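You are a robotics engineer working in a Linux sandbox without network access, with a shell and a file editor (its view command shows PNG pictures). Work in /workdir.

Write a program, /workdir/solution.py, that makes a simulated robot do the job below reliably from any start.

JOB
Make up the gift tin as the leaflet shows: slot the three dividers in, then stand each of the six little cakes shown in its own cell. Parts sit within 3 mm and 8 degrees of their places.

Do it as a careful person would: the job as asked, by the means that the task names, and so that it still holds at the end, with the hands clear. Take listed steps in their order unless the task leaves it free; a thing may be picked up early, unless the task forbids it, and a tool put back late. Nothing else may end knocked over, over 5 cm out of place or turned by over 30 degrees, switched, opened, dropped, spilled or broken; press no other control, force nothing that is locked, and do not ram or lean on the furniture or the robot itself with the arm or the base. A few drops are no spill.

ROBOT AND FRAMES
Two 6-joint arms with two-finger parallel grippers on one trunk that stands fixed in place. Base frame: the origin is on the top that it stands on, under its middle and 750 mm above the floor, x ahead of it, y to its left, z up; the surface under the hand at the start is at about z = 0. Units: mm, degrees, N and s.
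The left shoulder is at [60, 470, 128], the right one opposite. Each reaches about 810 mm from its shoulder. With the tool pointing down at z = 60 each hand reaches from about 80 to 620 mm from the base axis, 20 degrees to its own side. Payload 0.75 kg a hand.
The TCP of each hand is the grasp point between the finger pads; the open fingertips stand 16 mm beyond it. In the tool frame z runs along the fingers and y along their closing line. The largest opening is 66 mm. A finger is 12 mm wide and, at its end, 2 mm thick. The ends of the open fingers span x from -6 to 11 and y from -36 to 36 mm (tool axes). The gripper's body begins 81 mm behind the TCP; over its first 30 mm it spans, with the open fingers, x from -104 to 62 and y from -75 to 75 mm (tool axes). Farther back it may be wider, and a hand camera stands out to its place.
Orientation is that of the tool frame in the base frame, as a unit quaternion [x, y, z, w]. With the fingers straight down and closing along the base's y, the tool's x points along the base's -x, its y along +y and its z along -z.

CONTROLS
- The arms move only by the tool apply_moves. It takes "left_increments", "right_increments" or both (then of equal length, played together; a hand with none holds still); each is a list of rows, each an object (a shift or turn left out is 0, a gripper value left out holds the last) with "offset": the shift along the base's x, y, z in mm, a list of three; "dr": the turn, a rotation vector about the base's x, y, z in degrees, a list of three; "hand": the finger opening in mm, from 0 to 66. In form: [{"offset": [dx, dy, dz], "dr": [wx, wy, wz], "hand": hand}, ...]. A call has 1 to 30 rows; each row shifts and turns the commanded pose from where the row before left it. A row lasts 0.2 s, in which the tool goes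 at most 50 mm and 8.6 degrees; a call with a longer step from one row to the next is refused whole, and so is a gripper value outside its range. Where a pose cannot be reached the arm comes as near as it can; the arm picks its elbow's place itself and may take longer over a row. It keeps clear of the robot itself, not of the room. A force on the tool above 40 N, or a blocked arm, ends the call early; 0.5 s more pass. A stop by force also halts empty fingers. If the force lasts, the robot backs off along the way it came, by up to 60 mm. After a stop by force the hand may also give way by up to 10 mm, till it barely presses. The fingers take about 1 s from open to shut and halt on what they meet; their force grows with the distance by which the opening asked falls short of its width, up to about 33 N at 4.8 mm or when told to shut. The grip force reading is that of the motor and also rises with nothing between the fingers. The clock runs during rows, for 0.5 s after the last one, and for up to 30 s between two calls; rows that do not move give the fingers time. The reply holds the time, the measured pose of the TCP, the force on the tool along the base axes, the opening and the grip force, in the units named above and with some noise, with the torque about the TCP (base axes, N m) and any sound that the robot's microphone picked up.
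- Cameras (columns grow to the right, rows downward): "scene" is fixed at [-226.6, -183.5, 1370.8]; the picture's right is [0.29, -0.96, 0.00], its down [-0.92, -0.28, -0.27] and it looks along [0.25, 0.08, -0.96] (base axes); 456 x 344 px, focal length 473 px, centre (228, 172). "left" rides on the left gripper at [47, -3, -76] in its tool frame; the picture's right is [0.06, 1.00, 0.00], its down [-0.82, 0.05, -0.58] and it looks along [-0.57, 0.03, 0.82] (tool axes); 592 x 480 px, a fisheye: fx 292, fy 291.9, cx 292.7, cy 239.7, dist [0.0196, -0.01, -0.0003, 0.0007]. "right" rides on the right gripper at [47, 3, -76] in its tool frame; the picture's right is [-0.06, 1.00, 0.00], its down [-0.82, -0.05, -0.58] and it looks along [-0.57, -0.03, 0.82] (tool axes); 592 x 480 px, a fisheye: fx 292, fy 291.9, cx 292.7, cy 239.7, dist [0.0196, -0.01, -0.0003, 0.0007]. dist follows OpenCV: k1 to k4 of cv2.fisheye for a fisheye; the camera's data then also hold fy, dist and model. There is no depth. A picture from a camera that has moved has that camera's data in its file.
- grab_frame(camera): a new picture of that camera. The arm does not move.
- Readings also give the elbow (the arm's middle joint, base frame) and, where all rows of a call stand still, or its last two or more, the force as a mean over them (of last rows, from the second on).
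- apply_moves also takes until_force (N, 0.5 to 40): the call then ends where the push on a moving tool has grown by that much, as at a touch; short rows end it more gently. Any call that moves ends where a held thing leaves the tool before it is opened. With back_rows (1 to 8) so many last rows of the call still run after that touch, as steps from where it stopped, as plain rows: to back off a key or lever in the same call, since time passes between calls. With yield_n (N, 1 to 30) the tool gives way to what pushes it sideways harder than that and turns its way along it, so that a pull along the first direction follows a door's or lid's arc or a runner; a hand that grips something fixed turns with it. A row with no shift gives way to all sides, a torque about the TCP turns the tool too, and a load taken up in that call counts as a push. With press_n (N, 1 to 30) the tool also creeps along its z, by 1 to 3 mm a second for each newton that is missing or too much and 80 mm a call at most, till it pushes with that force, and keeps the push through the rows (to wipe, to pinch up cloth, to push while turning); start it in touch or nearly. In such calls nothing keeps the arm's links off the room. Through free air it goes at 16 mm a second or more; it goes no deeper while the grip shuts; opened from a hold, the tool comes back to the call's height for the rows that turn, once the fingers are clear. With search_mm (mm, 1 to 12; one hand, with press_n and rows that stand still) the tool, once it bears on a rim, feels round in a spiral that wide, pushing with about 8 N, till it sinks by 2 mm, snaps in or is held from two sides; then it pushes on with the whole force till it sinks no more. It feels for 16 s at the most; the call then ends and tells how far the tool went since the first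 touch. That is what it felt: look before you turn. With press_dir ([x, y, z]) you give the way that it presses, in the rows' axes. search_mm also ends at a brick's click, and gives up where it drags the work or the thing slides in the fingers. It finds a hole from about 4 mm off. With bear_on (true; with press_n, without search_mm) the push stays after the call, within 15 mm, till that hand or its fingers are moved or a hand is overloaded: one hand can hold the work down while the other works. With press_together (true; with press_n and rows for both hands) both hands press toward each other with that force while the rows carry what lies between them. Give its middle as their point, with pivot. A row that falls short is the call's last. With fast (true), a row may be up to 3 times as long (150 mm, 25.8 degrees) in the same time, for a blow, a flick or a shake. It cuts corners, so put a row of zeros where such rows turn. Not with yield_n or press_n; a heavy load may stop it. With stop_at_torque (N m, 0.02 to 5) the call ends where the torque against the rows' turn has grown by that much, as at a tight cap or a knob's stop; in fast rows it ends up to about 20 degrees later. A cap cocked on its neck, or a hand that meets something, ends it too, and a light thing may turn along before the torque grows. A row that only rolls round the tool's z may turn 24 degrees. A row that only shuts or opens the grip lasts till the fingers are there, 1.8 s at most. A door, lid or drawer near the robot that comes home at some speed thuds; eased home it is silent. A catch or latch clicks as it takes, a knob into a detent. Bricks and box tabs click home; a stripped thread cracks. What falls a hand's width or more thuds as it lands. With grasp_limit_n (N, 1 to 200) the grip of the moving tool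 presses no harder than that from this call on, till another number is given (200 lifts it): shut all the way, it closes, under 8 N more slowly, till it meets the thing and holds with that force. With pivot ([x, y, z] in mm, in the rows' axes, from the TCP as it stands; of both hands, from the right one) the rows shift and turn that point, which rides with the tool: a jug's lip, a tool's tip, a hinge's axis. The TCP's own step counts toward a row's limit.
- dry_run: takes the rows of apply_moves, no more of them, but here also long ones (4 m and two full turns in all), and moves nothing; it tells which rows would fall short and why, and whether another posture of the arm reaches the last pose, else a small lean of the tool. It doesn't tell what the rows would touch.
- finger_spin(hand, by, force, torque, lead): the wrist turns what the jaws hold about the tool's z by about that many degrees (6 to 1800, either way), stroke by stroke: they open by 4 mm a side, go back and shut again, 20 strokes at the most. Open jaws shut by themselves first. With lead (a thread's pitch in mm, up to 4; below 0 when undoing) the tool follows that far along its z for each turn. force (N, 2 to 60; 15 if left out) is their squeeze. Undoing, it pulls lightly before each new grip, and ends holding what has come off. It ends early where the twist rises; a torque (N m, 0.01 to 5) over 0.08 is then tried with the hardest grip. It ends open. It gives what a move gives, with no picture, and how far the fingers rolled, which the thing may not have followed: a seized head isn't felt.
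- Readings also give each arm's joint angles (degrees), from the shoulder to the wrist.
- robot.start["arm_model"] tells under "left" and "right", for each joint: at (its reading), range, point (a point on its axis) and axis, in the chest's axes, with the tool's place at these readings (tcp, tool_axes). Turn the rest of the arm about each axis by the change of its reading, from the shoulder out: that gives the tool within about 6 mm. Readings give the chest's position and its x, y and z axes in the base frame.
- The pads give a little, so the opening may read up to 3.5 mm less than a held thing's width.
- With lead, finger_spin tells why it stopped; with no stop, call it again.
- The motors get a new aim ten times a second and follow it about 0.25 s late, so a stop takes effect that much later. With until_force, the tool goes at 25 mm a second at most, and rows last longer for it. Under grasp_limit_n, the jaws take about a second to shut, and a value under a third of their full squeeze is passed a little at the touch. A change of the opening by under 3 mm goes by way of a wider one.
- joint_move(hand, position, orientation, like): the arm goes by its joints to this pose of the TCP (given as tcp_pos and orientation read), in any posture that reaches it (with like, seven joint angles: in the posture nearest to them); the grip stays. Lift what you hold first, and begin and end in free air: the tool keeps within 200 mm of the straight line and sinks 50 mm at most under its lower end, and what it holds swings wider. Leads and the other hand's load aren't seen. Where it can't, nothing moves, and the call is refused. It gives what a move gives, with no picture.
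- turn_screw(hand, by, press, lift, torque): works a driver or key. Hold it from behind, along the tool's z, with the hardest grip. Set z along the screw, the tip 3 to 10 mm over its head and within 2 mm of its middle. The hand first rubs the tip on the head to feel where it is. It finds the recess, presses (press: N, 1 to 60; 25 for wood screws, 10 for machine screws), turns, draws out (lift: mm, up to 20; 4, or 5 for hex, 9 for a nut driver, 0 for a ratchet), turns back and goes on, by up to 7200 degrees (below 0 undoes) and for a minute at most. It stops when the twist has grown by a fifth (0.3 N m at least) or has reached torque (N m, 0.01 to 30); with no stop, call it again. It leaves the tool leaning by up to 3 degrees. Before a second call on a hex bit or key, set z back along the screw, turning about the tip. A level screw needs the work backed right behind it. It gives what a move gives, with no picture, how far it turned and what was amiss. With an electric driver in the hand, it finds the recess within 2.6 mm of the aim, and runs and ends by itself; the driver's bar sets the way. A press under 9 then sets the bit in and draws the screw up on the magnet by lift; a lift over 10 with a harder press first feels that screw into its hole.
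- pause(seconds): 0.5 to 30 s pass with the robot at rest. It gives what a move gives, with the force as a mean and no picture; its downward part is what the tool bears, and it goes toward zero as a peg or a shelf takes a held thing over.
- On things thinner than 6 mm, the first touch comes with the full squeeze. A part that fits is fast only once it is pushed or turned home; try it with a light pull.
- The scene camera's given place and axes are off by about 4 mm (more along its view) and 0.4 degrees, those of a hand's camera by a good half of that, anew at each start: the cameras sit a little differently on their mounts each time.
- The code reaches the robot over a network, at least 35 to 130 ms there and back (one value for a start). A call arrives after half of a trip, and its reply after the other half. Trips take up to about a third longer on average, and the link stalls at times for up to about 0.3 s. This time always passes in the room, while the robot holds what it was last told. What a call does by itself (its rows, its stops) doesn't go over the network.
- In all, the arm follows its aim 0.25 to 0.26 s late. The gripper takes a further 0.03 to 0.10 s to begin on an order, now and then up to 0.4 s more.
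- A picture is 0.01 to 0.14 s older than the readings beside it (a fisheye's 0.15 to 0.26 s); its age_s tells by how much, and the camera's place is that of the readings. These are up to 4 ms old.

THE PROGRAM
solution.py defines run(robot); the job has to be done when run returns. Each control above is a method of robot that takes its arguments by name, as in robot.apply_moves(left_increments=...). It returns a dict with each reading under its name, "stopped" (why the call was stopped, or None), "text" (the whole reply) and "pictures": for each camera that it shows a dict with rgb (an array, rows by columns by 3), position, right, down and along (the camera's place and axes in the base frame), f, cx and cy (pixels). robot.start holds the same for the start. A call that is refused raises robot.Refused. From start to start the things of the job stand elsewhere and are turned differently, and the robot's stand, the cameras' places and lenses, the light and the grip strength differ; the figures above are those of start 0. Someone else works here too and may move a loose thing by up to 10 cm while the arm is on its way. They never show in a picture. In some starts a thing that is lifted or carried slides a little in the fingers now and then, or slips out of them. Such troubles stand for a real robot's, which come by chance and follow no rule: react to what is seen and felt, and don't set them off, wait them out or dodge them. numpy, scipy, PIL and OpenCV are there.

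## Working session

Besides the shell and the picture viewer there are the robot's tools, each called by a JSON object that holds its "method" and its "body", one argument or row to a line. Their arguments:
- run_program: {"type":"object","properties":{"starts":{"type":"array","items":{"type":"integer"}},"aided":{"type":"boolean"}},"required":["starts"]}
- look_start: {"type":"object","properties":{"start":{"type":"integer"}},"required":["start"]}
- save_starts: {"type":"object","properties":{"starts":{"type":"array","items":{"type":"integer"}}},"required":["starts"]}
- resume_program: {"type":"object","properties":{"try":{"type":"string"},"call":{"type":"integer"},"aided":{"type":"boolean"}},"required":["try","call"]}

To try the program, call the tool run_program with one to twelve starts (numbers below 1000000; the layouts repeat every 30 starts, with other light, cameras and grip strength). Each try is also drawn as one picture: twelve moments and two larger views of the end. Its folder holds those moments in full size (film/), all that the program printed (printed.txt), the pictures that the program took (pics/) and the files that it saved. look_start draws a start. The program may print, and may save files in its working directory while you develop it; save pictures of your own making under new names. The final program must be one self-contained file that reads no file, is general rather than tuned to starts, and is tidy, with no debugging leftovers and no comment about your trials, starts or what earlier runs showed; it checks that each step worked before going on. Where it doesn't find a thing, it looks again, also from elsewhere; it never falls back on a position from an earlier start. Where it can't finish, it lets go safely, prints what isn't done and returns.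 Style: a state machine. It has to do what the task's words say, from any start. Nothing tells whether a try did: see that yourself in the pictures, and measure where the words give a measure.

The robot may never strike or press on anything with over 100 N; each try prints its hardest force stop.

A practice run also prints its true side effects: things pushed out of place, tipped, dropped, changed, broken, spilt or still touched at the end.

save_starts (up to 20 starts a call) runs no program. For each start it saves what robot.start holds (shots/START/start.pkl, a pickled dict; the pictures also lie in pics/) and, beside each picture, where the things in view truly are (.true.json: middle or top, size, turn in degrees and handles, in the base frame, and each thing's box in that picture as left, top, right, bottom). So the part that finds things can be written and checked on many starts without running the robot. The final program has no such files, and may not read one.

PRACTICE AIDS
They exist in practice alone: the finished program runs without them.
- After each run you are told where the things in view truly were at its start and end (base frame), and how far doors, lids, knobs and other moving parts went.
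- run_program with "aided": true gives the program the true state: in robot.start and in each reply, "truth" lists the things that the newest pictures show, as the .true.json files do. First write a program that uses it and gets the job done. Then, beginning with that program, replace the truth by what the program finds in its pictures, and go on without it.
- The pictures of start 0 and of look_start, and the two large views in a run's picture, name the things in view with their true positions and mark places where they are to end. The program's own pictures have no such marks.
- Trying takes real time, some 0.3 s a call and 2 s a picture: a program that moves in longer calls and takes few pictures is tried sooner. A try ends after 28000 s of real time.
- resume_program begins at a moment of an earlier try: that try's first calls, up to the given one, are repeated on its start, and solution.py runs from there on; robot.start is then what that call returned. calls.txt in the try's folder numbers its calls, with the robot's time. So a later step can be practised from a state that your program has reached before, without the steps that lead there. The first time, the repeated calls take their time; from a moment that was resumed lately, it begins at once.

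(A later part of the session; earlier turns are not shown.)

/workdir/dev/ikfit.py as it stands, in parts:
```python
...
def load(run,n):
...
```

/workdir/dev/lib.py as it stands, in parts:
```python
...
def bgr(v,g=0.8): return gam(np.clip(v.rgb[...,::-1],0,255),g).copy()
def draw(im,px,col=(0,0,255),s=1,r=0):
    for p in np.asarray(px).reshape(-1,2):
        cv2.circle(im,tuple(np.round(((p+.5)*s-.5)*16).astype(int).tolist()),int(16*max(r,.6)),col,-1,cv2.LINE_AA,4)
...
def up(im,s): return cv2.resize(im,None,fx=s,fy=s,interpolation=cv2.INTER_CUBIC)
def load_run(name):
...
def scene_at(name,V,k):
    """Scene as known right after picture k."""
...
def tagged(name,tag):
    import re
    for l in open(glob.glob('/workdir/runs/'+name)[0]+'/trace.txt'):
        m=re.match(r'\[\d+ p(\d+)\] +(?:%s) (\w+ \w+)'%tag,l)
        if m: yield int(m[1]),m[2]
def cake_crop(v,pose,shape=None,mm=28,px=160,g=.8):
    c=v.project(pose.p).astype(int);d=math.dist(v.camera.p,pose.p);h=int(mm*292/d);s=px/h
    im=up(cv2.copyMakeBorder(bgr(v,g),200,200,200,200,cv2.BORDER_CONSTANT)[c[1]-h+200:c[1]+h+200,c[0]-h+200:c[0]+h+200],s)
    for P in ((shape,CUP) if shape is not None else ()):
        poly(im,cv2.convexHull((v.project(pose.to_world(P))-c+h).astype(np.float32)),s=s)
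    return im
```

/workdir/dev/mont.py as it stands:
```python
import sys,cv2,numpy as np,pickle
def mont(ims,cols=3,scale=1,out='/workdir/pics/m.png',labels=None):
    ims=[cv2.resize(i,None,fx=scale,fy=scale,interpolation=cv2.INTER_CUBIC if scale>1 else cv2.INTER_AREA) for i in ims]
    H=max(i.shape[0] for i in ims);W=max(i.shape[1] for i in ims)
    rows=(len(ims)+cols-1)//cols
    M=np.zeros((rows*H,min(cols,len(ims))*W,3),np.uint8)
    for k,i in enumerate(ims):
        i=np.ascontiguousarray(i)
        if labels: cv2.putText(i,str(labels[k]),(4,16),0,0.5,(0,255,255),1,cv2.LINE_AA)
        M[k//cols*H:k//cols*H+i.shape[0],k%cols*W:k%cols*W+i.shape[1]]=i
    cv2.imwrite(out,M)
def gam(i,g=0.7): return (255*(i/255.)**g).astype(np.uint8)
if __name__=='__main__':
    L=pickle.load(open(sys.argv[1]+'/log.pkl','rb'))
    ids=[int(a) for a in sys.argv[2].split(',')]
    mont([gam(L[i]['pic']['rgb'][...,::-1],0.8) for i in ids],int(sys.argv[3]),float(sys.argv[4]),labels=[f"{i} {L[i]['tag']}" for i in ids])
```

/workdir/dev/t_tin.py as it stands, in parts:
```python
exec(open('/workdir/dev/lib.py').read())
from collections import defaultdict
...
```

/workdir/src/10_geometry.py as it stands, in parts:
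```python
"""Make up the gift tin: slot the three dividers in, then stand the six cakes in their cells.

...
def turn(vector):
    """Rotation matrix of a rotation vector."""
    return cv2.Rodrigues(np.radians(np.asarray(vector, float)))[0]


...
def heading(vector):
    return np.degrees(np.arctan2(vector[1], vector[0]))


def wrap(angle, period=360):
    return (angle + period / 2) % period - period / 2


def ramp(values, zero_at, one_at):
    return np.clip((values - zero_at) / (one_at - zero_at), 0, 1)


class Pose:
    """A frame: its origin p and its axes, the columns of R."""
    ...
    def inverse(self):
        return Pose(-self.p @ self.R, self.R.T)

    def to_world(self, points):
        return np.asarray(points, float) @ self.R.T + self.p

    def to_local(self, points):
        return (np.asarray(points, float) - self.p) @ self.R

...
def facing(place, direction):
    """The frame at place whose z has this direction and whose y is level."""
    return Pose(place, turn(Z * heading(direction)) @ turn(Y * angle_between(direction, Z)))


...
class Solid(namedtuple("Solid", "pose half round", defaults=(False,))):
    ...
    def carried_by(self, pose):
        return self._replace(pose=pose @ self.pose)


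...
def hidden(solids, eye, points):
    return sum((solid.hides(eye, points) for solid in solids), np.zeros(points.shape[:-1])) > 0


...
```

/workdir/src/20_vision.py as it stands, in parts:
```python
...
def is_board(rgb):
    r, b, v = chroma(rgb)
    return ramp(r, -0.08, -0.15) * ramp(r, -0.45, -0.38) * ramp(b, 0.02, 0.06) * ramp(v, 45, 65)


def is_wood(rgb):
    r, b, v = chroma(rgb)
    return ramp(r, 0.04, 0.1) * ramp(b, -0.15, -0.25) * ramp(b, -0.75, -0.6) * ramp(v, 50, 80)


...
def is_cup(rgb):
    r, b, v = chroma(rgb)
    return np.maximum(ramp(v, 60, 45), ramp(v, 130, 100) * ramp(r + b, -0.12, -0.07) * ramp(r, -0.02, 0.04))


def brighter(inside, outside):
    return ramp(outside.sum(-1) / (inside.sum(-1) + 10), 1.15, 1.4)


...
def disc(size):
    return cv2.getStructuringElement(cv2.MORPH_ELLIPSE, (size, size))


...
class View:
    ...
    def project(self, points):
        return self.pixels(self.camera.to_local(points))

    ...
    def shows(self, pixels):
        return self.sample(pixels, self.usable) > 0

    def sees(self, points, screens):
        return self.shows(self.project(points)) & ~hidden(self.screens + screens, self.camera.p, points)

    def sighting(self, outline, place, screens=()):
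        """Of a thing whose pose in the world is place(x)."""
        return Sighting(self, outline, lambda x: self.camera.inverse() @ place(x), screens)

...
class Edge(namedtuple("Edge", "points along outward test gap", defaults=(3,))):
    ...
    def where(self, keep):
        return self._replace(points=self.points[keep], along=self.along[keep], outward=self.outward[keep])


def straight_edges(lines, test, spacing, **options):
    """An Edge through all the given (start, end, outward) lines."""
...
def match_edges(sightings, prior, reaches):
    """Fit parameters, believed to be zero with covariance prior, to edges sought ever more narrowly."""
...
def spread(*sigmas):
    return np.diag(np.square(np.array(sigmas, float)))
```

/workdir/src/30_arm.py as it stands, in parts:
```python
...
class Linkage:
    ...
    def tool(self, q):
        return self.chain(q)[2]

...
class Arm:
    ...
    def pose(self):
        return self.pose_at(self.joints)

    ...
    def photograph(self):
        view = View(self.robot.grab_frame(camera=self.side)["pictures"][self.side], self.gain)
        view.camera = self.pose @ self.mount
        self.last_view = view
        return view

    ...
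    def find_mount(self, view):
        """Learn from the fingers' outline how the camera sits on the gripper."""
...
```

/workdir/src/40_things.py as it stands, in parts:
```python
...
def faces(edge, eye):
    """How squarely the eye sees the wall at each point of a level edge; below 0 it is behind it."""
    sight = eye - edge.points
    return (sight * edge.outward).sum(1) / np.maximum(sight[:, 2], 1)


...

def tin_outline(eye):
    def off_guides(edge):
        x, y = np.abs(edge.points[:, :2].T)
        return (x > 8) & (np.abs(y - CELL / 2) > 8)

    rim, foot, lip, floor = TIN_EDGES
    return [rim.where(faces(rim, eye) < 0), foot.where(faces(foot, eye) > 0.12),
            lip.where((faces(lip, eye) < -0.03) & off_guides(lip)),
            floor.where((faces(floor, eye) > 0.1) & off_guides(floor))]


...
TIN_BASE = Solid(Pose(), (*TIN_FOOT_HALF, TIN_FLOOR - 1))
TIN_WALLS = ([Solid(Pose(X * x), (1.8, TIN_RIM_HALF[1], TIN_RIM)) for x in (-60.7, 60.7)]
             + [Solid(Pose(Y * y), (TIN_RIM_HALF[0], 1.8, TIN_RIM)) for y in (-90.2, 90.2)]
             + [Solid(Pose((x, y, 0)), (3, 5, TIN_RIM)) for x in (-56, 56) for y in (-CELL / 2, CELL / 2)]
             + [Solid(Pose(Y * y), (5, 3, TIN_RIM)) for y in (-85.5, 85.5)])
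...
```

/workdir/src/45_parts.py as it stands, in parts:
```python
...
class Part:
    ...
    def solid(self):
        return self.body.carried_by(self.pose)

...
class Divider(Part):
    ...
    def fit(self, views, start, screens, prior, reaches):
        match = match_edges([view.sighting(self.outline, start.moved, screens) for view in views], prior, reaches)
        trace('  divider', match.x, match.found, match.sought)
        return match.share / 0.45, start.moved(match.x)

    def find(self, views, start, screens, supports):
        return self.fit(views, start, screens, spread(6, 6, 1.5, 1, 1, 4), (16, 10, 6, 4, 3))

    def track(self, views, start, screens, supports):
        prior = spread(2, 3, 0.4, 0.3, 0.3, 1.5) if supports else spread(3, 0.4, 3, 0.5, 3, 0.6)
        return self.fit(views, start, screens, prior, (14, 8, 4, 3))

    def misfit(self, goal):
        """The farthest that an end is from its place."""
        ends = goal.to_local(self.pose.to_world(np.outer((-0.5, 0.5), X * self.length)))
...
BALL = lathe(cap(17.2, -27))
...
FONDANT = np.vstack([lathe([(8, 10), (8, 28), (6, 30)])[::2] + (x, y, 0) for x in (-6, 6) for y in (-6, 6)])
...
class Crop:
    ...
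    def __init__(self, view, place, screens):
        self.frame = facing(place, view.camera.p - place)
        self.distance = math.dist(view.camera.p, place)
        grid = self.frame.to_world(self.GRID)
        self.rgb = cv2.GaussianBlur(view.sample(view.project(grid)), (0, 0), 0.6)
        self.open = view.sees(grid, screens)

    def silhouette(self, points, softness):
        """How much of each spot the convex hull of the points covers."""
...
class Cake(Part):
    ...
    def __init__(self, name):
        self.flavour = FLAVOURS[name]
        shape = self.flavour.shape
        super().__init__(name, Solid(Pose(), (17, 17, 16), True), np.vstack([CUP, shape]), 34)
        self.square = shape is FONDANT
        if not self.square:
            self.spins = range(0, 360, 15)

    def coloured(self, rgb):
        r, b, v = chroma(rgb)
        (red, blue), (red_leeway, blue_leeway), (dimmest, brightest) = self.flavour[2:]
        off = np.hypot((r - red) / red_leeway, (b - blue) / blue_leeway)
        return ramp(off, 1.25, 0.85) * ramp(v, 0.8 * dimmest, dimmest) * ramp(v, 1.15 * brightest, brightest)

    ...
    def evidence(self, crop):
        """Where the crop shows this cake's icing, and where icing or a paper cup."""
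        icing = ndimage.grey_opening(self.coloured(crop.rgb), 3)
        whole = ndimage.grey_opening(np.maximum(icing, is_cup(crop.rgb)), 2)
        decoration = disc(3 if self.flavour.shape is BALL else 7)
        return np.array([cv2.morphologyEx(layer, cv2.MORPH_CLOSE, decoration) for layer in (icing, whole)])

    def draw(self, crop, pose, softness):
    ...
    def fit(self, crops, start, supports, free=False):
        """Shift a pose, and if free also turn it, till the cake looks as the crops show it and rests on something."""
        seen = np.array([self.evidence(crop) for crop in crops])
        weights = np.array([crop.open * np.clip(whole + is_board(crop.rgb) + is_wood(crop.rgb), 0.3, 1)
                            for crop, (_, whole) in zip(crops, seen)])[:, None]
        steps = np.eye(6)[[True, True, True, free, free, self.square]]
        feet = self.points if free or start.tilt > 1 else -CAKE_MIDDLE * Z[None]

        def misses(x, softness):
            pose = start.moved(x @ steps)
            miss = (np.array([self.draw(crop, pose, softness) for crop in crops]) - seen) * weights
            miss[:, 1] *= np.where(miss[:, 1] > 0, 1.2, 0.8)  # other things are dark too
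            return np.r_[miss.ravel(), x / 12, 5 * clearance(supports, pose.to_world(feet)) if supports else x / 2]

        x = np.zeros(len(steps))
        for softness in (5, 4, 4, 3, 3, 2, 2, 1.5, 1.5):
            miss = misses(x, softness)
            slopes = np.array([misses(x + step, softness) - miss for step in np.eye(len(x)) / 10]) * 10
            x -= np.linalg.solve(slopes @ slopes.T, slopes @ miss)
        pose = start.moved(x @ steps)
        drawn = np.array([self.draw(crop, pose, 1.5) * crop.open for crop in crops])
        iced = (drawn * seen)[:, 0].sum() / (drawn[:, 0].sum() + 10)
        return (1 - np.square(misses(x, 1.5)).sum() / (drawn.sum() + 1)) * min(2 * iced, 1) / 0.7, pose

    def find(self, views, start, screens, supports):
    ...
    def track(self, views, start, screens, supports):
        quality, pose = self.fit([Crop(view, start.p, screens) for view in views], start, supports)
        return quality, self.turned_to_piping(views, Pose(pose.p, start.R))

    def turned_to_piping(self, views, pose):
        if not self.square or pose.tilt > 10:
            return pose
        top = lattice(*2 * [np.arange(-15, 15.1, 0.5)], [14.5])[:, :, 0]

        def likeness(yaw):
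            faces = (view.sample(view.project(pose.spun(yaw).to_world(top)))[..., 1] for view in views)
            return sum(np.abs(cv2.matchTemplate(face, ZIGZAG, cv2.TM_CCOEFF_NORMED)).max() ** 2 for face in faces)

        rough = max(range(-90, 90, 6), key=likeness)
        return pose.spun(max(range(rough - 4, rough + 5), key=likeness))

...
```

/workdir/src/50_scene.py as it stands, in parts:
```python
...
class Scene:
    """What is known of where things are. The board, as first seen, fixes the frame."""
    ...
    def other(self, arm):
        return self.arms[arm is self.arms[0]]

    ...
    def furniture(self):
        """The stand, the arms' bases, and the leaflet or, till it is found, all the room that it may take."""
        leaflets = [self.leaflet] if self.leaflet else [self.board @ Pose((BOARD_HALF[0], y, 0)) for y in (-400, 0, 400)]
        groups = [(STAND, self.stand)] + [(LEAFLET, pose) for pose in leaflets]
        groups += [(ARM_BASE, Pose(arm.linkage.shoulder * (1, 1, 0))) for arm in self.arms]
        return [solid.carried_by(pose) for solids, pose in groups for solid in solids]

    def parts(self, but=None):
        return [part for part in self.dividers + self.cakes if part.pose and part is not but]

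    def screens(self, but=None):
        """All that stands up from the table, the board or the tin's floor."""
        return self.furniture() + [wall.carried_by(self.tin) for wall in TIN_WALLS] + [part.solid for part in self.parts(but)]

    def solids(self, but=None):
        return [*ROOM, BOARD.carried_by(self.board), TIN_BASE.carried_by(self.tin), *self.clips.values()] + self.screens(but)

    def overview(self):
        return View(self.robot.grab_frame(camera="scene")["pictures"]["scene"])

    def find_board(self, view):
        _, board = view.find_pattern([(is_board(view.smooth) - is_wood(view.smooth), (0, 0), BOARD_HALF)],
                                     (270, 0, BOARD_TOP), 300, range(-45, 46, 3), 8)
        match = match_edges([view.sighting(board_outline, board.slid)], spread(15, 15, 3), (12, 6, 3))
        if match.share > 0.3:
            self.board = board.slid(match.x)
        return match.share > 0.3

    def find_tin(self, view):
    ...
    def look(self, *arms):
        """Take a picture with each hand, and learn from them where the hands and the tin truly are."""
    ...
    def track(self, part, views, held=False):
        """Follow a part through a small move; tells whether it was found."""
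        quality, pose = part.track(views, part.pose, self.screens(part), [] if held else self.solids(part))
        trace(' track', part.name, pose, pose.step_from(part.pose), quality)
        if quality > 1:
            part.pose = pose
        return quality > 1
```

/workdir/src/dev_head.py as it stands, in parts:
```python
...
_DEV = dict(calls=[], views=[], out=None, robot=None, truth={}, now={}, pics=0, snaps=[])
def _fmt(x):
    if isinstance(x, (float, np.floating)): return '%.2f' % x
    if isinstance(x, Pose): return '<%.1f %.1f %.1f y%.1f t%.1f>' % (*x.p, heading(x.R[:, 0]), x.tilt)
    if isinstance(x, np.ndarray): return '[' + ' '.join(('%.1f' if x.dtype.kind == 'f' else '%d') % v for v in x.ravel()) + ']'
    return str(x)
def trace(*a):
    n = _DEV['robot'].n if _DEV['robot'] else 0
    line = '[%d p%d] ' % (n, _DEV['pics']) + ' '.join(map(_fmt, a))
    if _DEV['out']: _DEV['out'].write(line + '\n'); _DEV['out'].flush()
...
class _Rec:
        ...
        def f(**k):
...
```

```bash
cd /workdir && python - <<'E'
p='/workdir/src/40_things.py';s=open(p).read()
s=s.replace('''    return [rim.where(faces(rim, eye) < 0), foot.where(faces(foot, eye) > 0.12),
            lip.where((faces(lip, eye) < -0.03) & off_guides(lip)),
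            floor.where((faces(floor, eye) > 0.1) & off_guides(floor))]''','''    return [rim.where(faces(rim, eye) < 0.12), foot.where(faces(foot, eye) > 0.3),
            lip.where((faces(lip, eye) < 0.25) & off_guides(lip)),
            floor.where((faces(floor, eye) > 0.25) & off_guides(floor))]''')
s=s.replace('''def tin_outline(eye):
''','''def tin_outline(eye):
    """A wall seen at a grazing angle mirrors what lies beside it, and then only its rim shows."""
''')
open(p,'w').write(s)
p='/workdir/src/50_scene.py';s=open(p).read()
s=s.replace('''        """All that stands up from the table, the board or the tin's floor."""
        return self.furniture() + [wall.carried_by(self.tin) for wall in TIN_WALLS] + [part.solid for part in self.parts(but)]''','''        """All that stands on the table or the board."""
        tin = [solid.carried_by(self.tin) for solid in [TIN_BASE] + TIN_WALLS]
        return self.furniture() + tin + [part.solid for part in self.parts(but)]''')
s=s.replace("BOARD.carried_by(self.board), TIN_BASE.carried_by(self.tin), *","BOARD.carried_by(self.board), *")
open(p,'w').write(s)
p='/workdir/src/45_parts.py';s=open(p).read()
s=s.replace('''        self.open = view.sees(grid, screens)
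''','''        self.open = view.sees(grid, screens)
        self.cluttered = hidden(screens, view.camera.p, 2 * grid - view.camera.p)
''')
s=s.replace('''        """Where the crop shows this cake's icing, and where icing or a paper cup."""
        icing = ndimage.grey_opening(self.coloured(crop.rgb), 3)
        whole = ndimage.grey_opening(np.maximum(icing, is_cup(crop.rgb)), 2)
        decoration = disc(3 if self.flavour.shape is BALL else 7)
        return np.array([cv2.morphologyEx(layer, cv2.MORPH_CLOSE, decoration) for layer in (icing, whole)])
''','''        """Where the crop shows this cake's icing and where icing or a paper cup, and how much that counts."""
        icing = ndimage.grey_opening(self.coloured(crop.rgb), 3)
        whole = ndimage.grey_opening(np.maximum(icing, is_cup(crop.rgb)), 2)
        decoration = disc(3 if self.flavour.shape is BALL else 7)
        icing, whole = (cv2.morphologyEx(layer, cv2.MORPH_CLOSE, decoration) for layer in (icing, whole))
        weight = crop.open * np.clip(whole + is_board(crop.rgb) + is_wood(crop.rgb) + crop.cluttered, 0.3, 1)
        return (icing, whole), (weight, weight * (1 - crop.cluttered * ramp(whole - icing, 0, 0.2)))
''')
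s=s.replace('''        seen = np.array([self.evidence(crop) for crop in crops])
        weights = np.array([crop.open * np.clip(whole + is_board(crop.rgb) + is_wood(crop.rgb), 0.3, 1)
                            for crop, (_, whole) in zip(crops, seen)])[:, None]
''','''        seen, weights = np.swapaxes([self.evidence(crop) for crop in crops], 0, 1)
''')
open(p,'w').write(s)
E
cat > dev/t_cell.py <<'E'
exec(open('/workdir/dev/lib.py').read())
def truth_upto(calls,i):
    T={}
    for c in calls[:i+1]:
        if isinstance(c[2],dict):
            for t in c[2].get('truth') or []:
                if 'size' in t: T[t['name']]=t
    return T
ims=[];lab=[]
for r in sys.argv[2:]:
    calls,V=load_run(r)
    for tag in sys.argv[1].split(','):
      for k,name in tagged(r,tag):
        sc=scene_at(r,V,k);c=sc.by[name];v=V[k]
        T=truth_upto(calls,v.call);tin=T['gift tin'];t=[T[n] for n in T if n.startswith(name)][0]
        true=Pose((*tin['centre'][:2],0),turn(Z*(tin['yaw']+90))).to_local(t['centre'])
        start=c.pose
        if tag=='HELD': q,pose=c.track([v],start,sc.screens(c),[])
        else: q,pose=c.find([v],start,sc.screens(c),sc.solids(c))
        print(r[-2:],k,tag,name[:5],'q %.2f'%q,'prior',np.round(sc.tin.to_local(start.p)-true,1),'fit',np.round(sc.tin.to_local(pose.p)-true,1),'tilt %.0f'%pose.tilt,'yaw %.0f'%wrap(heading(pose.R[:,0])-t['yaw']+90,180) if c.square else '')
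        ims.append(cake_crop(v,pose,c.flavour.shape,px=110));lab.append(f'{r[-2:]} {k}')
mont(ims,8,labels=lab)
E
python dev/t_cell.py TOP,SLANT 013_start1 013_start2 013_start5 013_start6
```

```text
t1 60 TOP pink  q 1.45 prior [-1.   1.4  0. ] fit [-1.2  0.6  0. ] tilt 0 yaw 1
t1 61 TOP pink  q 1.44 prior [-0.7  1.5  0. ] fit [-0.7  1.   0. ] tilt 0 yaw 1
t1 68 TOP choco q 1.44 prior [-2.3 -0.8 -1. ] fit [-3.1  0.1 -1. ] tilt 0 
t1 69 TOP choco q 1.44 prior [-2.1 -0.8 -1. ] fit [-2.6  0.3 -1. ] tilt 0 
t1 76 TOP green q 1.43 prior [0.2 0.1 1. ] fit [-0.1  3.4  1.1] tilt 0 
t1 77 TOP green q 1.42 prior [0. 0. 1.] fit [-0.5  2.8  1.1] tilt 0 
t1 62 SLANT pink  q 1.44 prior [-0.2  1.6  0. ] fit [-1.8  0.4 -0. ] tilt 0 yaw 1
t1 70 SLANT choco q 1.43 prior [-0.9 -0.9 -1. ] fit [-2.2  0.1 -1. ] tilt 0 
t2 61 TOP pink  q 1.45 prior [0.1 1.2 0. ] fit [-0.3  0.3 -0. ] tilt 0 yaw 0
t2 62 TOP pink  q 1.45 prior [-0.   1.4  0. ] fit [-0.7  0.6  0. ] tilt 0 yaw 2
t2 63 SLANT pink  q 1.43 prior [-0.1  1.3  0. ] fit [-2.3  0.3 -0.1] tilt 0 yaw 1
t5 50 TOP pink  q 1.45 prior [-1.9  1.2  0. ] fit [-1.  1.  0.] tilt 0 yaw 0
t5 51 TOP pink  q 1.44 prior [-1.9  1.4  0. ] fit [-1.3  1.3  0.1] tilt 0 yaw 0
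t5 58 TOP choco q 1.45 prior [ 0.2 -0.9 -1. ] fit [-0.4 -0.1 -1.1] tilt 0 
t5 59 TOP choco q 1.44 prior [-0.  -0.9 -1. ] fit [-0.9  0.1 -1. ] tilt 0 
t5 52 SLANT pink  q 1.44 prior [-2.   1.3  0. ] fit [-3.2  0.8 -0. ] tilt 0 yaw 1
t5 60 SLANT choco q 1.44 prior [ 0.1 -1.  -1. ] fit [-1.9 -0.2 -1. ] tilt 0 
t6 50 TOP pink  q 1.45 prior [-4.5 -0.5  0. ] fit [-3.6  0.6  0. ] tilt 0 yaw 1
t6 51 TOP pink  q 1.44 prior [-4.5 -0.4  0. ] fit [-3.8  0.8  0. ] tilt 0 yaw 2
```

View /workdir/pics/m.png

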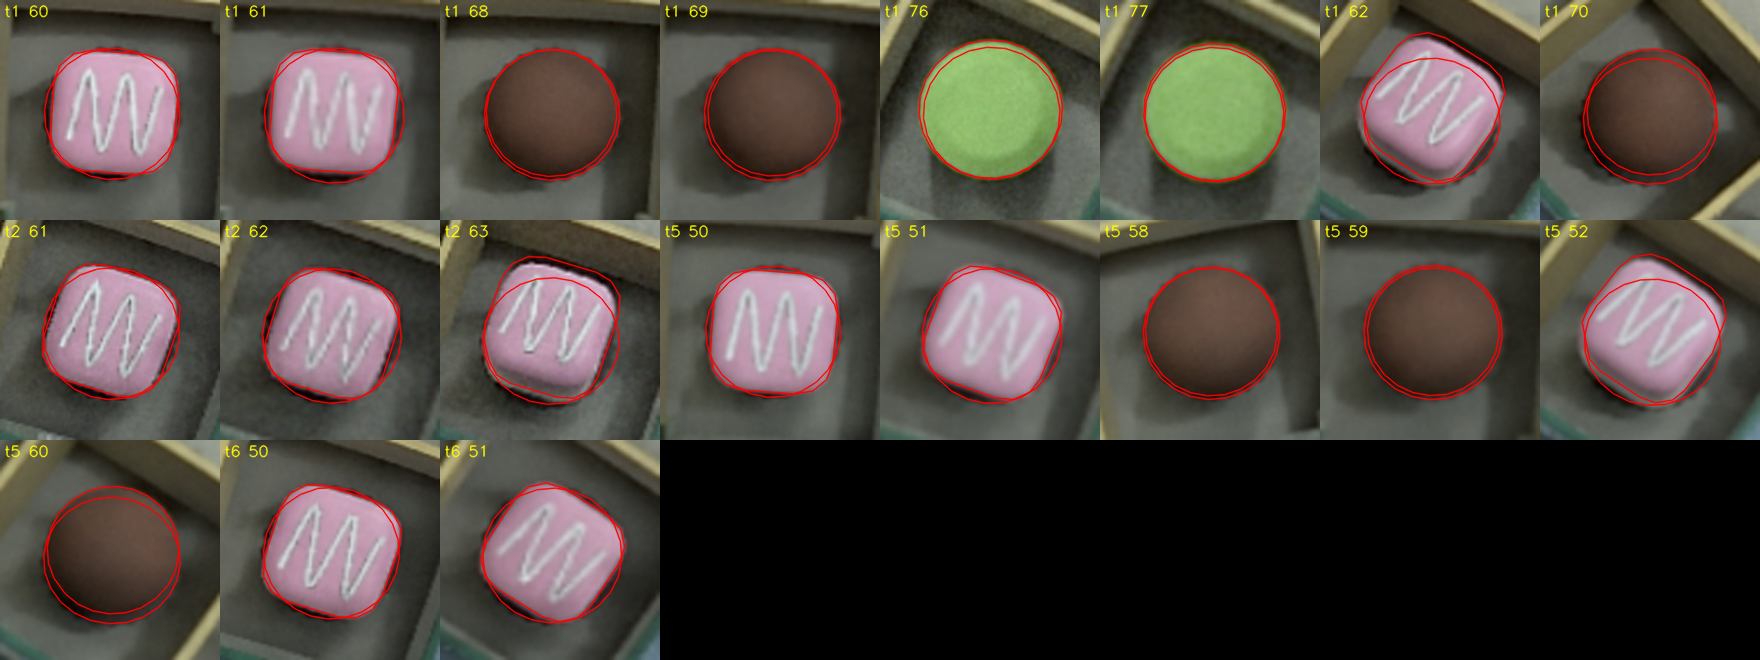

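```bash
cd /workdir && cat >> dev/lib.py <<'E'
def truth_upto(calls,i):
    T={}
    for c in calls[:i+1]:
        if isinstance(c[2],dict):
            for t in c[2].get('truth') or []:
                if 'size' in t: T[t['name']]=t
    return T
def replay(name):
    """Re-run all looks of a run with the present code; yields (scene, arms, views, calls, call index)."""
    run=glob.glob('/workdir/runs/'+name)[0]
    calls,_=pickle.load(open(run+'/calls.pkl','rb'));S=pickle.load(open(run+'/snaps.pkl','rb'))
    files=[f for f in sorted(glob.glob(run+'/pics/*.png')) if not f.split('/')[-1].startswith('000')]
    grabs=[i for i,c in enumerate(calls) if c[0]=='grab_frame']
    class R:
        start=calls[0][2];k=0
        def grab_frame(s,camera):
            r=calls[grabs[s.k]][2];pic=dict(r['pictures'][camera]);pic['rgb']=cv2.imread(files[s.k])[...,::-1];s.k+=1;pic['index']=s.k
            return dict(pictures={camera:pic})
    rob=R();sc=Scene(rob);P=lambda p:p and Pose(*p);sc.by={p.name:p for p in sc.dividers+sc.cakes}
    side=lambda k:calls[grabs[k-1]][1]['camera']
    while rob.k<len(grabs):
        k=rob.k+1;i=grabs[k-1]
        last=[c for c in calls[:i] if c[0]!='grab_frame' and isinstance(c[2],dict)][-1]
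        sc.arms[0].readings.update(last[2])
        if side(k)=='scene':
            v=sc.overview()
            if not sc.board: sc.find_board(v);sc.find_tin(v)
            continue
        arm=sc.arms[side(k)=='right']
        if k not in S:
            if k<=2: arm.find_mount(arm.photograph());continue
            rob.k+=1;continue
        arms=[arm]+[sc.other(arm)]*(k<len(grabs) and grabs[k]==i+1 and side(k+1)==sc.other(arm).side)
        sn=S[k];sc.leaflet,sc.stand=P(sn['leaflet']),P(sn['stand'])
        for part,(p,pl) in zip(sc.dividers+sc.cakes,sn['parts']): part.pose,part.placed=P(p),pl
        views=sc.look(*arms)
        if arm.gain is None: arm.gain=views[0].gain
        sc.grip=P(sn['grip']);sc.old_tin=P(sn['tin'])
        _DEV['views'].clear()
        yield sc,arms,views,calls,i
E
cat > dev/t_cell.py <<'E'
exec(open('/workdir/dev/lib.py').read())
ims=[];lab=[]
for r in sys.argv[2:]:
    tags={k:(tag,name) for tag in sys.argv[1].split(',') for k,name in tagged(r,tag)}
    for sc,arms,views,calls,i in replay(r):
        v=views[0];k=v.index
        if k not in tags: continue
        tag,name=tags[k];c=sc.by[name]
        T=truth_upto(calls,i);tin=T['gift tin'];t=[T[n] for n in T if n.startswith(name)][0]
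        true=Pose((*tin['centre'][:2],0),turn(Z*(tin['yaw']+90))).to_local(t['centre'])
        start=c.pose
        if tag=='HELD':
            start=arms[0].pose@sc.grip.inverse()
            q,pose=c.track([v],start,sc.screens(c),[])
        else: q,pose=c.find([v],start,sc.screens(c),sc.solids(c))
        print(r[-2:],k,tag,name[:5],'q %.2f'%q,'prior',np.round(sc.tin.to_local(start.p)-true,1),'fit',np.round(sc.tin.to_local(pose.p)-true,1),'tilt %.0f'%pose.tilt,'yaw %.0f'%wrap(heading(pose.R[:,0])-t['yaw']+90,180) if c.square else '', _fmt(sc.tin),tin['centre'][:2])
        ims.append(cake_crop(v,pose,c.flavour.shape,px=110));lab.append(f'{r[-2:]} {k}')
mont(ims,8,labels=lab)
E
time python dev/t_cell.py TOP,HELD 013_start1 013_start2 013_start5 013_start6
```

```text
t1 58 HELD pink  q 1.38 prior [ 0.4 -0.3 -0.1] fit [ 2.5 -0.2 -3.8] tilt 0 yaw -3 <189.4 9.6 0.0 y-0.1 t0.0> [191.0, 4.0]
t1 59 HELD pink  q 1.39 prior [ 0.4 -0.3 -0.1] fit [ 2.7 -0.5 -3. ] tilt 0 yaw -4 <189.4 9.6 0.0 y-0.1 t0.0> [191.0, 4.0]
t1 60 TOP pink  q 1.45 prior [0.3 1.  0. ] fit [0.3 0.6 0. ] tilt 0 yaw 1 <189.5 9.3 0.0 y-0.2 t0.0> [191.0, 4.0]
t1 61 TOP pink  q 1.44 prior [0.1 1.2 0. ] fit [-0.2  0.9  0. ] tilt 0 yaw 0 <189.7 9.2 0.0 y-0.2 t0.0> [191.0, 4.0]
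t1 66 HELD choco q 1.41 prior [ 1.3  0.2 -0.7] fit [ 1.3 -0.2 -1.7] tilt 0  <189.3 9.0 0.0 y-0.2 t0.0> [191.0, 4.0]
t1 67 HELD choco q 1.41 prior [ 1.   0.1 -0.7] fit [ 1.7 -1.4 -2. ] tilt 0  <189.3 9.1 0.0 y-0.2 t0.0> [191.0, 4.0]
t1 68 TOP choco q 1.44 prior [ 0.5 -1.1 -1. ] fit [-0.1  0.1 -1. ] tilt 0  <189.4 9.0 0.0 y-0.2 t0.0> [191.0, 4.0]
t1 69 TOP choco q 1.44 prior [ 0.2 -1.1 -1. ] fit [-0.6  0.6 -1. ] tilt 0  <189.6 8.9 0.0 y-0.3 t0.0> [191.0, 4.0]
t1 74 HELD green q 1.35 prior [ 0.9 -0.1  1.5] fit [ 3.7 -3.7 -2.5] tilt 1  <189.7 9.0 0.0 y-0.2 t0.0> [191.0, 4.0]
t1 75 HELD green q 1.37 prior [ 1.1 -1.4  0.9] fit [ 4.3 -5.2 -1.5] tilt 0  <189.7 9.4 0.0 y-0.2 t0.0> [191.0, 4.0]
t1 76 TOP green q 1.43 prior [ 0.5 -2.3  1. ] fit [-0.3  0.2  1.1] tilt 0  <189.9 9.4 0.0 y-0.2 t0.0> [191.0, 4.0]
t1 77 TOP green q 1.42 prior [ 0.4 -2.2  1. ] fit [-0.3  0.7  1.1] tilt 0  <190.1 9.3 0.0 y-0.2 t0.0> [191.0, 4.0]
t2 59 HELD pink  q 1.37 prior [ 1.  -0.9  0.1] fit [ 2.1  0.4 -4.4] tilt 1 yaw 28 <290.7 13.0 0.0 y-0.5 t0.0> [291.0, 2.0]
t2 60 HELD pink  q 1.38 prior [ 0.6 -1.   0.8] fit [ 1.3  0.4 -1.9] tilt 0 yaw -76 <291.0 13.0 0.0 y-0.6 t0.0> [291.0, 2.0]
t2 61 TOP pink  q 1.45 prior [0.3 0.7 0. ] fit [-0.2  0.3 -0. ] tilt 0 yaw 0 <291.3 12.8 0.0 y-0.6 t0.0> [291.0, 2.0]
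t2 62 TOP pink  q 1.45 prior [0.1 0.9 0. ] fit [-0.8  0.6  0. ] tilt 0 yaw 1 <291.6 12.7 0.0 y-0.6 t0.0> [291.0, 2.0]
t5 48 HELD pink  q 1.39 prior [-0.7 -0.1  0.5] fit [ 1.3  0.1 -2.9] tilt 1 yaw -2 <191.8 4.5 0.0 y-0.8 t0.0> [189.0, 5.0]
t5 49 HELD pink  q 1.39 prior [-1.  -0.2 -0.1] fit [ 1.1 -0.1 -2.5] tilt 0 yaw -5 <191.8 4.5 0.0 y-0.8 t0.0> [189.0, 5.0]
t5 50 TOP pink  q 1.45 prior [-1.8  1.   0. ] fit [-1.2  1.   0. ] tilt 0 yaw 1 <192.0 4.4 0.0 y-0.8 t0.0> [189.0, 5.0]
t5 51 TOP pink  q 1.44 prior [-2.   1.2  0. ] fit [-1.5  1.3  0.1] tilt 0 yaw 0 <192.2 4.3 0.0 y-0.8 t0.0> [189.0, 5.0]
t5 56 HELD choco q 1.40 prior [ 1.3 -1.3  0. ] fit [ 0.3 -0.  -1.3] tilt 0  <192.0 4.3 0.0 y-0.7 t0.0> [189.0, 5.0]
t5 57 HELD choco q 1.41 prior [ 1.1 -1.3 -0.6] fit [ 0.6 -0.6 -1.9] tilt 0  <191.9 4.3 0.0 y-0.7 t0.0> [189.0, 5.0]
t5 58 TOP choco q 1.45 prior [ 0.5 -1.1 -1. ] fit [-0.2 -0.2 -1.1] tilt 0  <192.0 4.3 0.0 y-0.8 t0.0> [189.0, 5.0]
t5 59 TOP choco q 1.44 prior [ 0.3 -1.1 -1. ] fit [-0.9  0.1 -1. ] tilt 0  <192.2 4.2 0.0 y-0.8 t0.0> [189.0, 5.0]
t5 64 HELD green q 1.33 prior [0.2 0.2 1.2] fit [ 3.8 -3.4 -3.9] tilt 0  <192.0 4.2 0.0 y-0.9 t0.0> [189.0, 5.0]
t5 65 HELD green q 1.37 prior [1.1 0.5 1.5] fit [ 4.  -2.3 -0.7] tilt 0  <192.0 4.2 0.0 y-0.8 t0.0> [189.0, 5.0]
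t6 48 HELD pink  q 1.36 prior [0.1 2.2 2.6] fit [-0.5  3.5 -1.5] tilt 1 yaw -74 <297.0 11.9 0.0 y-0.2 t0.0> [291.0, 5.0]
t6 49 HELD pink  q 1.36 prior [-0.2  0.4  1.4] fit [-1.4  0.8 -1.6] tilt 0 yaw -81 <296.9 12.2 0.0 y-0.2 t0.0> [291.0, 5.0]
t6 50 TOP pink  q 1.45 prior [-0.9 -0.8  0. ] fit [0.1 0.6 0. ] tilt 0 yaw 1 <297.3 12.0 0.0 y-0.3 t0.0> [291.0, 5.0]
t6 51 TOP pink  q 1.44 prior [-1.  -0.7  0. ] fit [-0.3  0.8  0. ] tilt 0 yaw 2 <297.4 12.0 0.0 y-0.3 t0.0> [291.0, 5.0]
real	0m32.622s
user	0m43.235s
sys	0m0.260s
```

```bash
cd /workdir && python - <<'E'
p='/workdir/src/45_parts.py';s=open(p).read()
s=s.replace('''    def track(self, views, start, screens, supports):
        prior = spread(2, 3, 0.4, 0.3, 0.3, 1.5) if supports else spread(3, 0.4, 3, 0.5, 3, 0.6)
        return self.fit(views, start, screens, prior, (14, 8, 4, 3))
''','''    def track(self, views, start, screens, supports):
        return self.fit(views, start, screens, spread(2, 3, 0.4, 0.3, 0.3, 1.5), (14, 8, 4, 3))

    def track_held(self, views, start, screens):
        return self.fit(views, start, screens, spread(3, 0.4, 3, 0.5, 3, 0.6), (14, 8, 4, 3))
''')
s=s.replace('''    def turned_to_piping(''','''    def track_held(self, views, start, screens):
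        """By its outline midway between the fingers, as a soft cake's sides give under them."""
        across = views[0].camera.R[:, 0] @ start.R
        points = self.points if self.dark else self.flavour.shape

        def icing_edge(inside, outside):
            return self.coloured(inside) * np.maximum(1 - self.coloured(outside), brighter(outside, inside))

        def outline(eye):
            local = facing(eye, -eye).to_local(points)
            hull = points[cv2.convexHull(np.float32(local[:, :2] / local[:, 2:]), returnPoints=False)[:, 0]]
            edge = straight_edges(zip(hull, np.roll(hull, 1, 0), hull), icing_edge, 1)
            return [edge.where(np.abs(edge.points @ across) < 9)]

        match = match_edges([views[0].sighting(outline, lambda x: start @ Pose(x), screens)],
                            4 * (np.eye(3) - 0.98 * np.outer(across, across)), (16, 8, 4))
        trace('  held', match.x, match.found, match.sought)
        return match.share / 0.25, start @ Pose(match.x)

    def turned_to_piping(''')
s=s.replace('''        self.square = shape is FONDANT
''','''        self.square = shape is FONDANT
        self.dark = self.flavour.brightness[1] < 200  # hard to tell from its cup
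''')
open(p,'w').write(s)
p='/workdir/src/50_scene.py';s=open(p).read()
s=s.replace('''        quality, pose = part.track(views, part.pose, self.screens(part), [] if held else self.solids(part))
''','''        if held:
            quality, pose = part.track_held(views, part.pose, self.screens(part))
        else:
            quality, pose = part.track(views, part.pose, self.screens(part), self.solids(part))
''')
open(p,'w').write(s)
E
sed -i 's/q,pose=c.track(\[v\],start,sc.screens(c),\[\])/q,pose=c.track_held([v],start,sc.screens(c))/' dev/t_cell.py; python dev/t_cell.py HELD 013_start1 013_start2 013_start5 013_start6 | cut -c1-90
```

```text
t1 58 HELD pink  q 3.88 prior [ 0.4 -0.3 -0.1] fit [ 1.6 -0.3 -1. ] tilt 0 yaw 1 <189.4 9.
t1 59 HELD pink  q 4.00 prior [ 0.4 -0.3 -0.1] fit [ 1.4 -0.4 -0.3] tilt 0 yaw 1 <189.4 9.
t1 66 HELD choco q 2.11 prior [ 1.3  0.2 -0.7] fit [ 3.  -1.8 -2.7] tilt 0  <189.3 9.0 0.0
t1 67 HELD choco q 1.67 prior [ 1.   0.1 -0.7] fit [ 1.3 -0.2  0.2] tilt 0  <189.3 9.1 0.0
t1 74 HELD green q 4.00 prior [ 0.9 -0.1  1.5] fit [ 1.3 -0.5  1.2] tilt 1  <189.7 9.0 0.0
t1 75 HELD green q 3.53 prior [ 1.1 -1.4  0.9] fit [ 1.8 -2.2  0.5] tilt 0  <189.7 9.4 0.0
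t2 59 HELD pink  q 3.65 prior [ 1.  -0.9  0.1] fit [ 1.2 -0.9 -1.3] tilt 1 yaw -0 <290.7 1
t2 60 HELD pink  q 3.65 prior [ 0.6 -1.   0.8] fit [ 0.6 -0.9  0. ] tilt 0 yaw -1 <291.0 1
t5 48 HELD pink  q 3.88 prior [-0.7 -0.1  0.5] fit [ 0.6 -0.2 -0.3] tilt 1 yaw 1 <191.8 4.
t5 49 HELD pink  q 4.00 prior [-1.  -0.2 -0.1] fit [ 0.1 -0.3 -0.4] tilt 0 yaw 0 <191.8 4.
t5 56 HELD choco q 4.00 prior [ 1.3 -1.3  0. ] fit [ 3.  -2.7 -4. ] tilt 0  <192.0 4.3 0.0
t5 57 HELD choco q 1.56 prior [ 1.1 -1.3 -0.6] fit [ 2.2 -2.1 -1.3] tilt 0  <191.9 4.3 0.0
t5 64 HELD green q 4.00 prior [0.2 0.2 1.2] fit [0.3 0.1 1. ] tilt 0  <192.0 4.2 0.0 y-0.9
t5 65 HELD green q 3.38 prior [1.1 0.5 1.5] fit [1.3 0.3 1.4] tilt 0  <192.0 4.2 0.0 y-0.8
t6 48 HELD pink  q 3.88 prior [0.1 2.2 2.6] fit [0.1 2.3 1.1] tilt 1 yaw -0 <297.0 11.9 0.
t6 49 HELD pink  q 2.82 prior [-0.2  0.4  1.4] fit [-0.2  0.4  1.3] tilt 0 yaw -0 <296.9 1
```

```bash
cd /workdir && cat > /tmp/a.py <<'E'
exec(open('/workdir/dev/lib.py').read())
_me=measure_edges;R=[]
def measure_edges(*a):
    R.append(_me(*a));return R[-1]
ims=[]
for r,k in (('013_start1',66),('013_start1',67),('013_start5',56),('013_start5',57)):
    calls,V=load_run(r);sc=scene_at(r,V,k);v=V[k];c=sc.by['chocolate truffle']
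    q,pose=c.track_held([v],sc.tool@sc.grip.inverse(),sc.screens(c))
    s=3;box=np.array((220,120,380,280));im=up(bgr(v,.6)[box[1]:box[3],box[0]:box[2]],s)
    rows=R[-1]
    draw(im,v.project(pose.to_world(rows[:,:3]))-box[:2],(0,0,255),s,1);draw(im,rows[rows[:,7]>.3,3:5]-box[:2],(0,255,255),s,1)
    ims.append(im)
mont(ims,4)
E
python /tmp/a.py
```

```text
(no output)
```

View /workdir/pics/m.png

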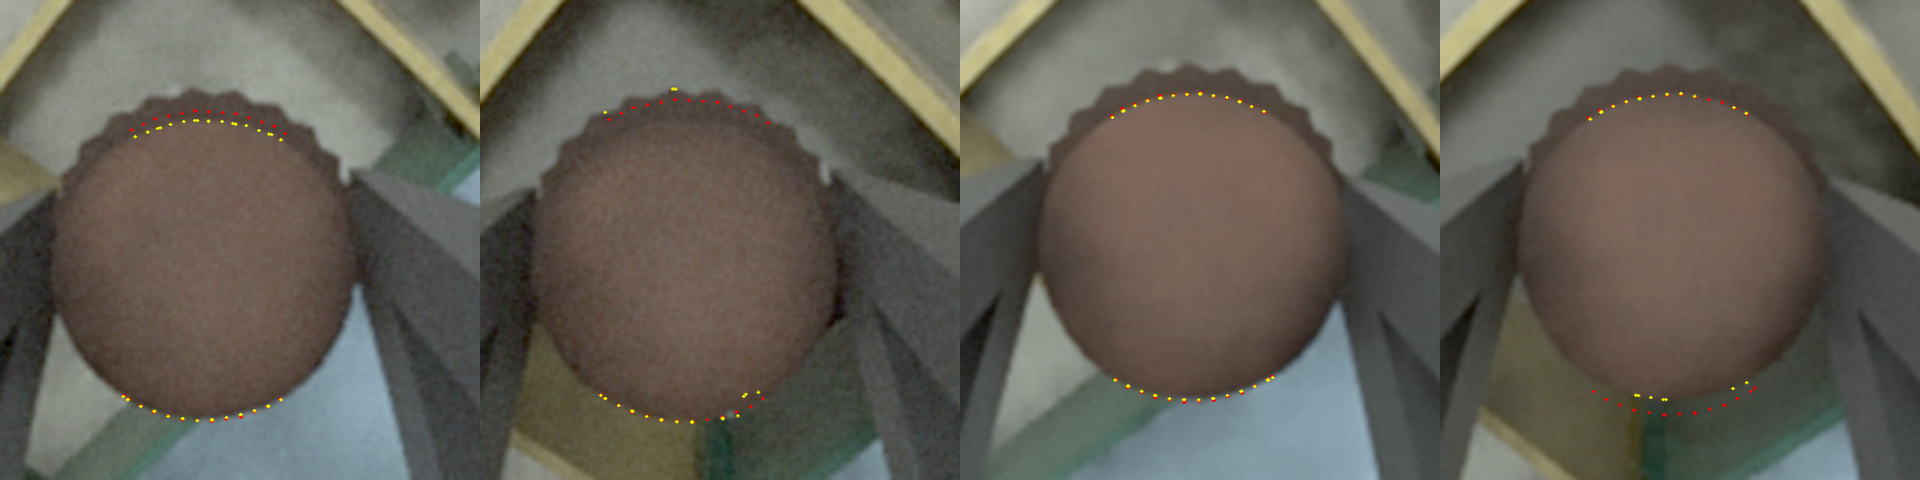

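```bash
cd /workdir && for s in 1 2 5 6; do awk '/STATE FIND pink/{f=1} f' runs/013_start$s/trace.txt | grep SEATED; done; cat > /tmp/a.py <<'E'
exec(open('/workdir/dev/lib.py').read())
import re
for s in (1,2,5,6):
    r='013_start%d'%s;calls,V=load_run(r)
    for l in open('/workdir/runs/'+r+'/trace.txt'):
        m=re.match(r'\[(\d+) p\d+\] STATE RELEASE (\w+)',l)
        if m and m[2] not in('long','short'):
            i=int(m[1]);print(s,m[2],[[tuple(map(int,t['centre'])) for t in calls[j][2].get('truth') or [] if t['name'].startswith(m[2])] for j in range(i-1,i+4)])
E
python /tmp/a.py
```

```text
[186 p59] SEATED [-0.1 -0.5 -1.6 -0.0 -0.0 -0.2]
[216 p67] SEATED [-0.4 -0.2 -0.3 -0.1 -0.0 0.3]
[248 p75] SEATED [-0.6 -0.0 -0.1 -0.1 0.0 -0.1]
[194 p60] SEATED [0.4 -0.9 0.1 0.1 0.1 -0.0]
[162 p49] SEATED [0.6 -0.1 -0.3 0.0 -0.2 -0.2]
[191 p57] SEATED [0.8 -1.1 0.3 -0.1 0.0 -0.0]
[221 p65] SEATED [-0.1 -0.4 0.5 -0.1 0.0 0.5]
[160 p49] SEATED [-1.2 -1.4 2.6 -0.3 0.3 -0.0]
1 pink [[(221, 64, 33)], [(220, 63, 28)], [(220, 62, 28)], [(220, 62, 28)], [(220, 62, 28)]]
1 chocolate [[(220, 4, 34)], [(220, 5, 29)], [(220, 5, 29)], [(220, 5, 29)], [(220, 5, 29)]]
1 green [[(220, -54, 34)], [(220, -53, 27)], [(220, -53, 27)], [(220, -53, 27)], [(220, -53, 27)]]
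2 pink [[(320, 61, 33)], [(320, 61, 28)], [(320, 60, 28)], [(320, 60, 28)], [(320, 60, 28)]]
5 pink [[(219, 64, 33)], [(220, 64, 28)], [(220, 64, 28)], [(220, 63, 28)], [(220, 63, 28)]]
5 chocolate [[(218, 7, 35)], [(218, 6, 29)], [(218, 6, 29)], [(218, 6, 29)], [(218, 6, 29)]]
5 green [[(217, -54, 32)], [(217, -54, 27)], [(217, -54, 27)], [(217, -54, 27)], [(217, -54, 27)]]
6 pink [[(320, 64, 32)], [(321, 65, 30)], [(321, 65, 28)], [(321, 65, 28)], [(321, 65, 28)]]
```

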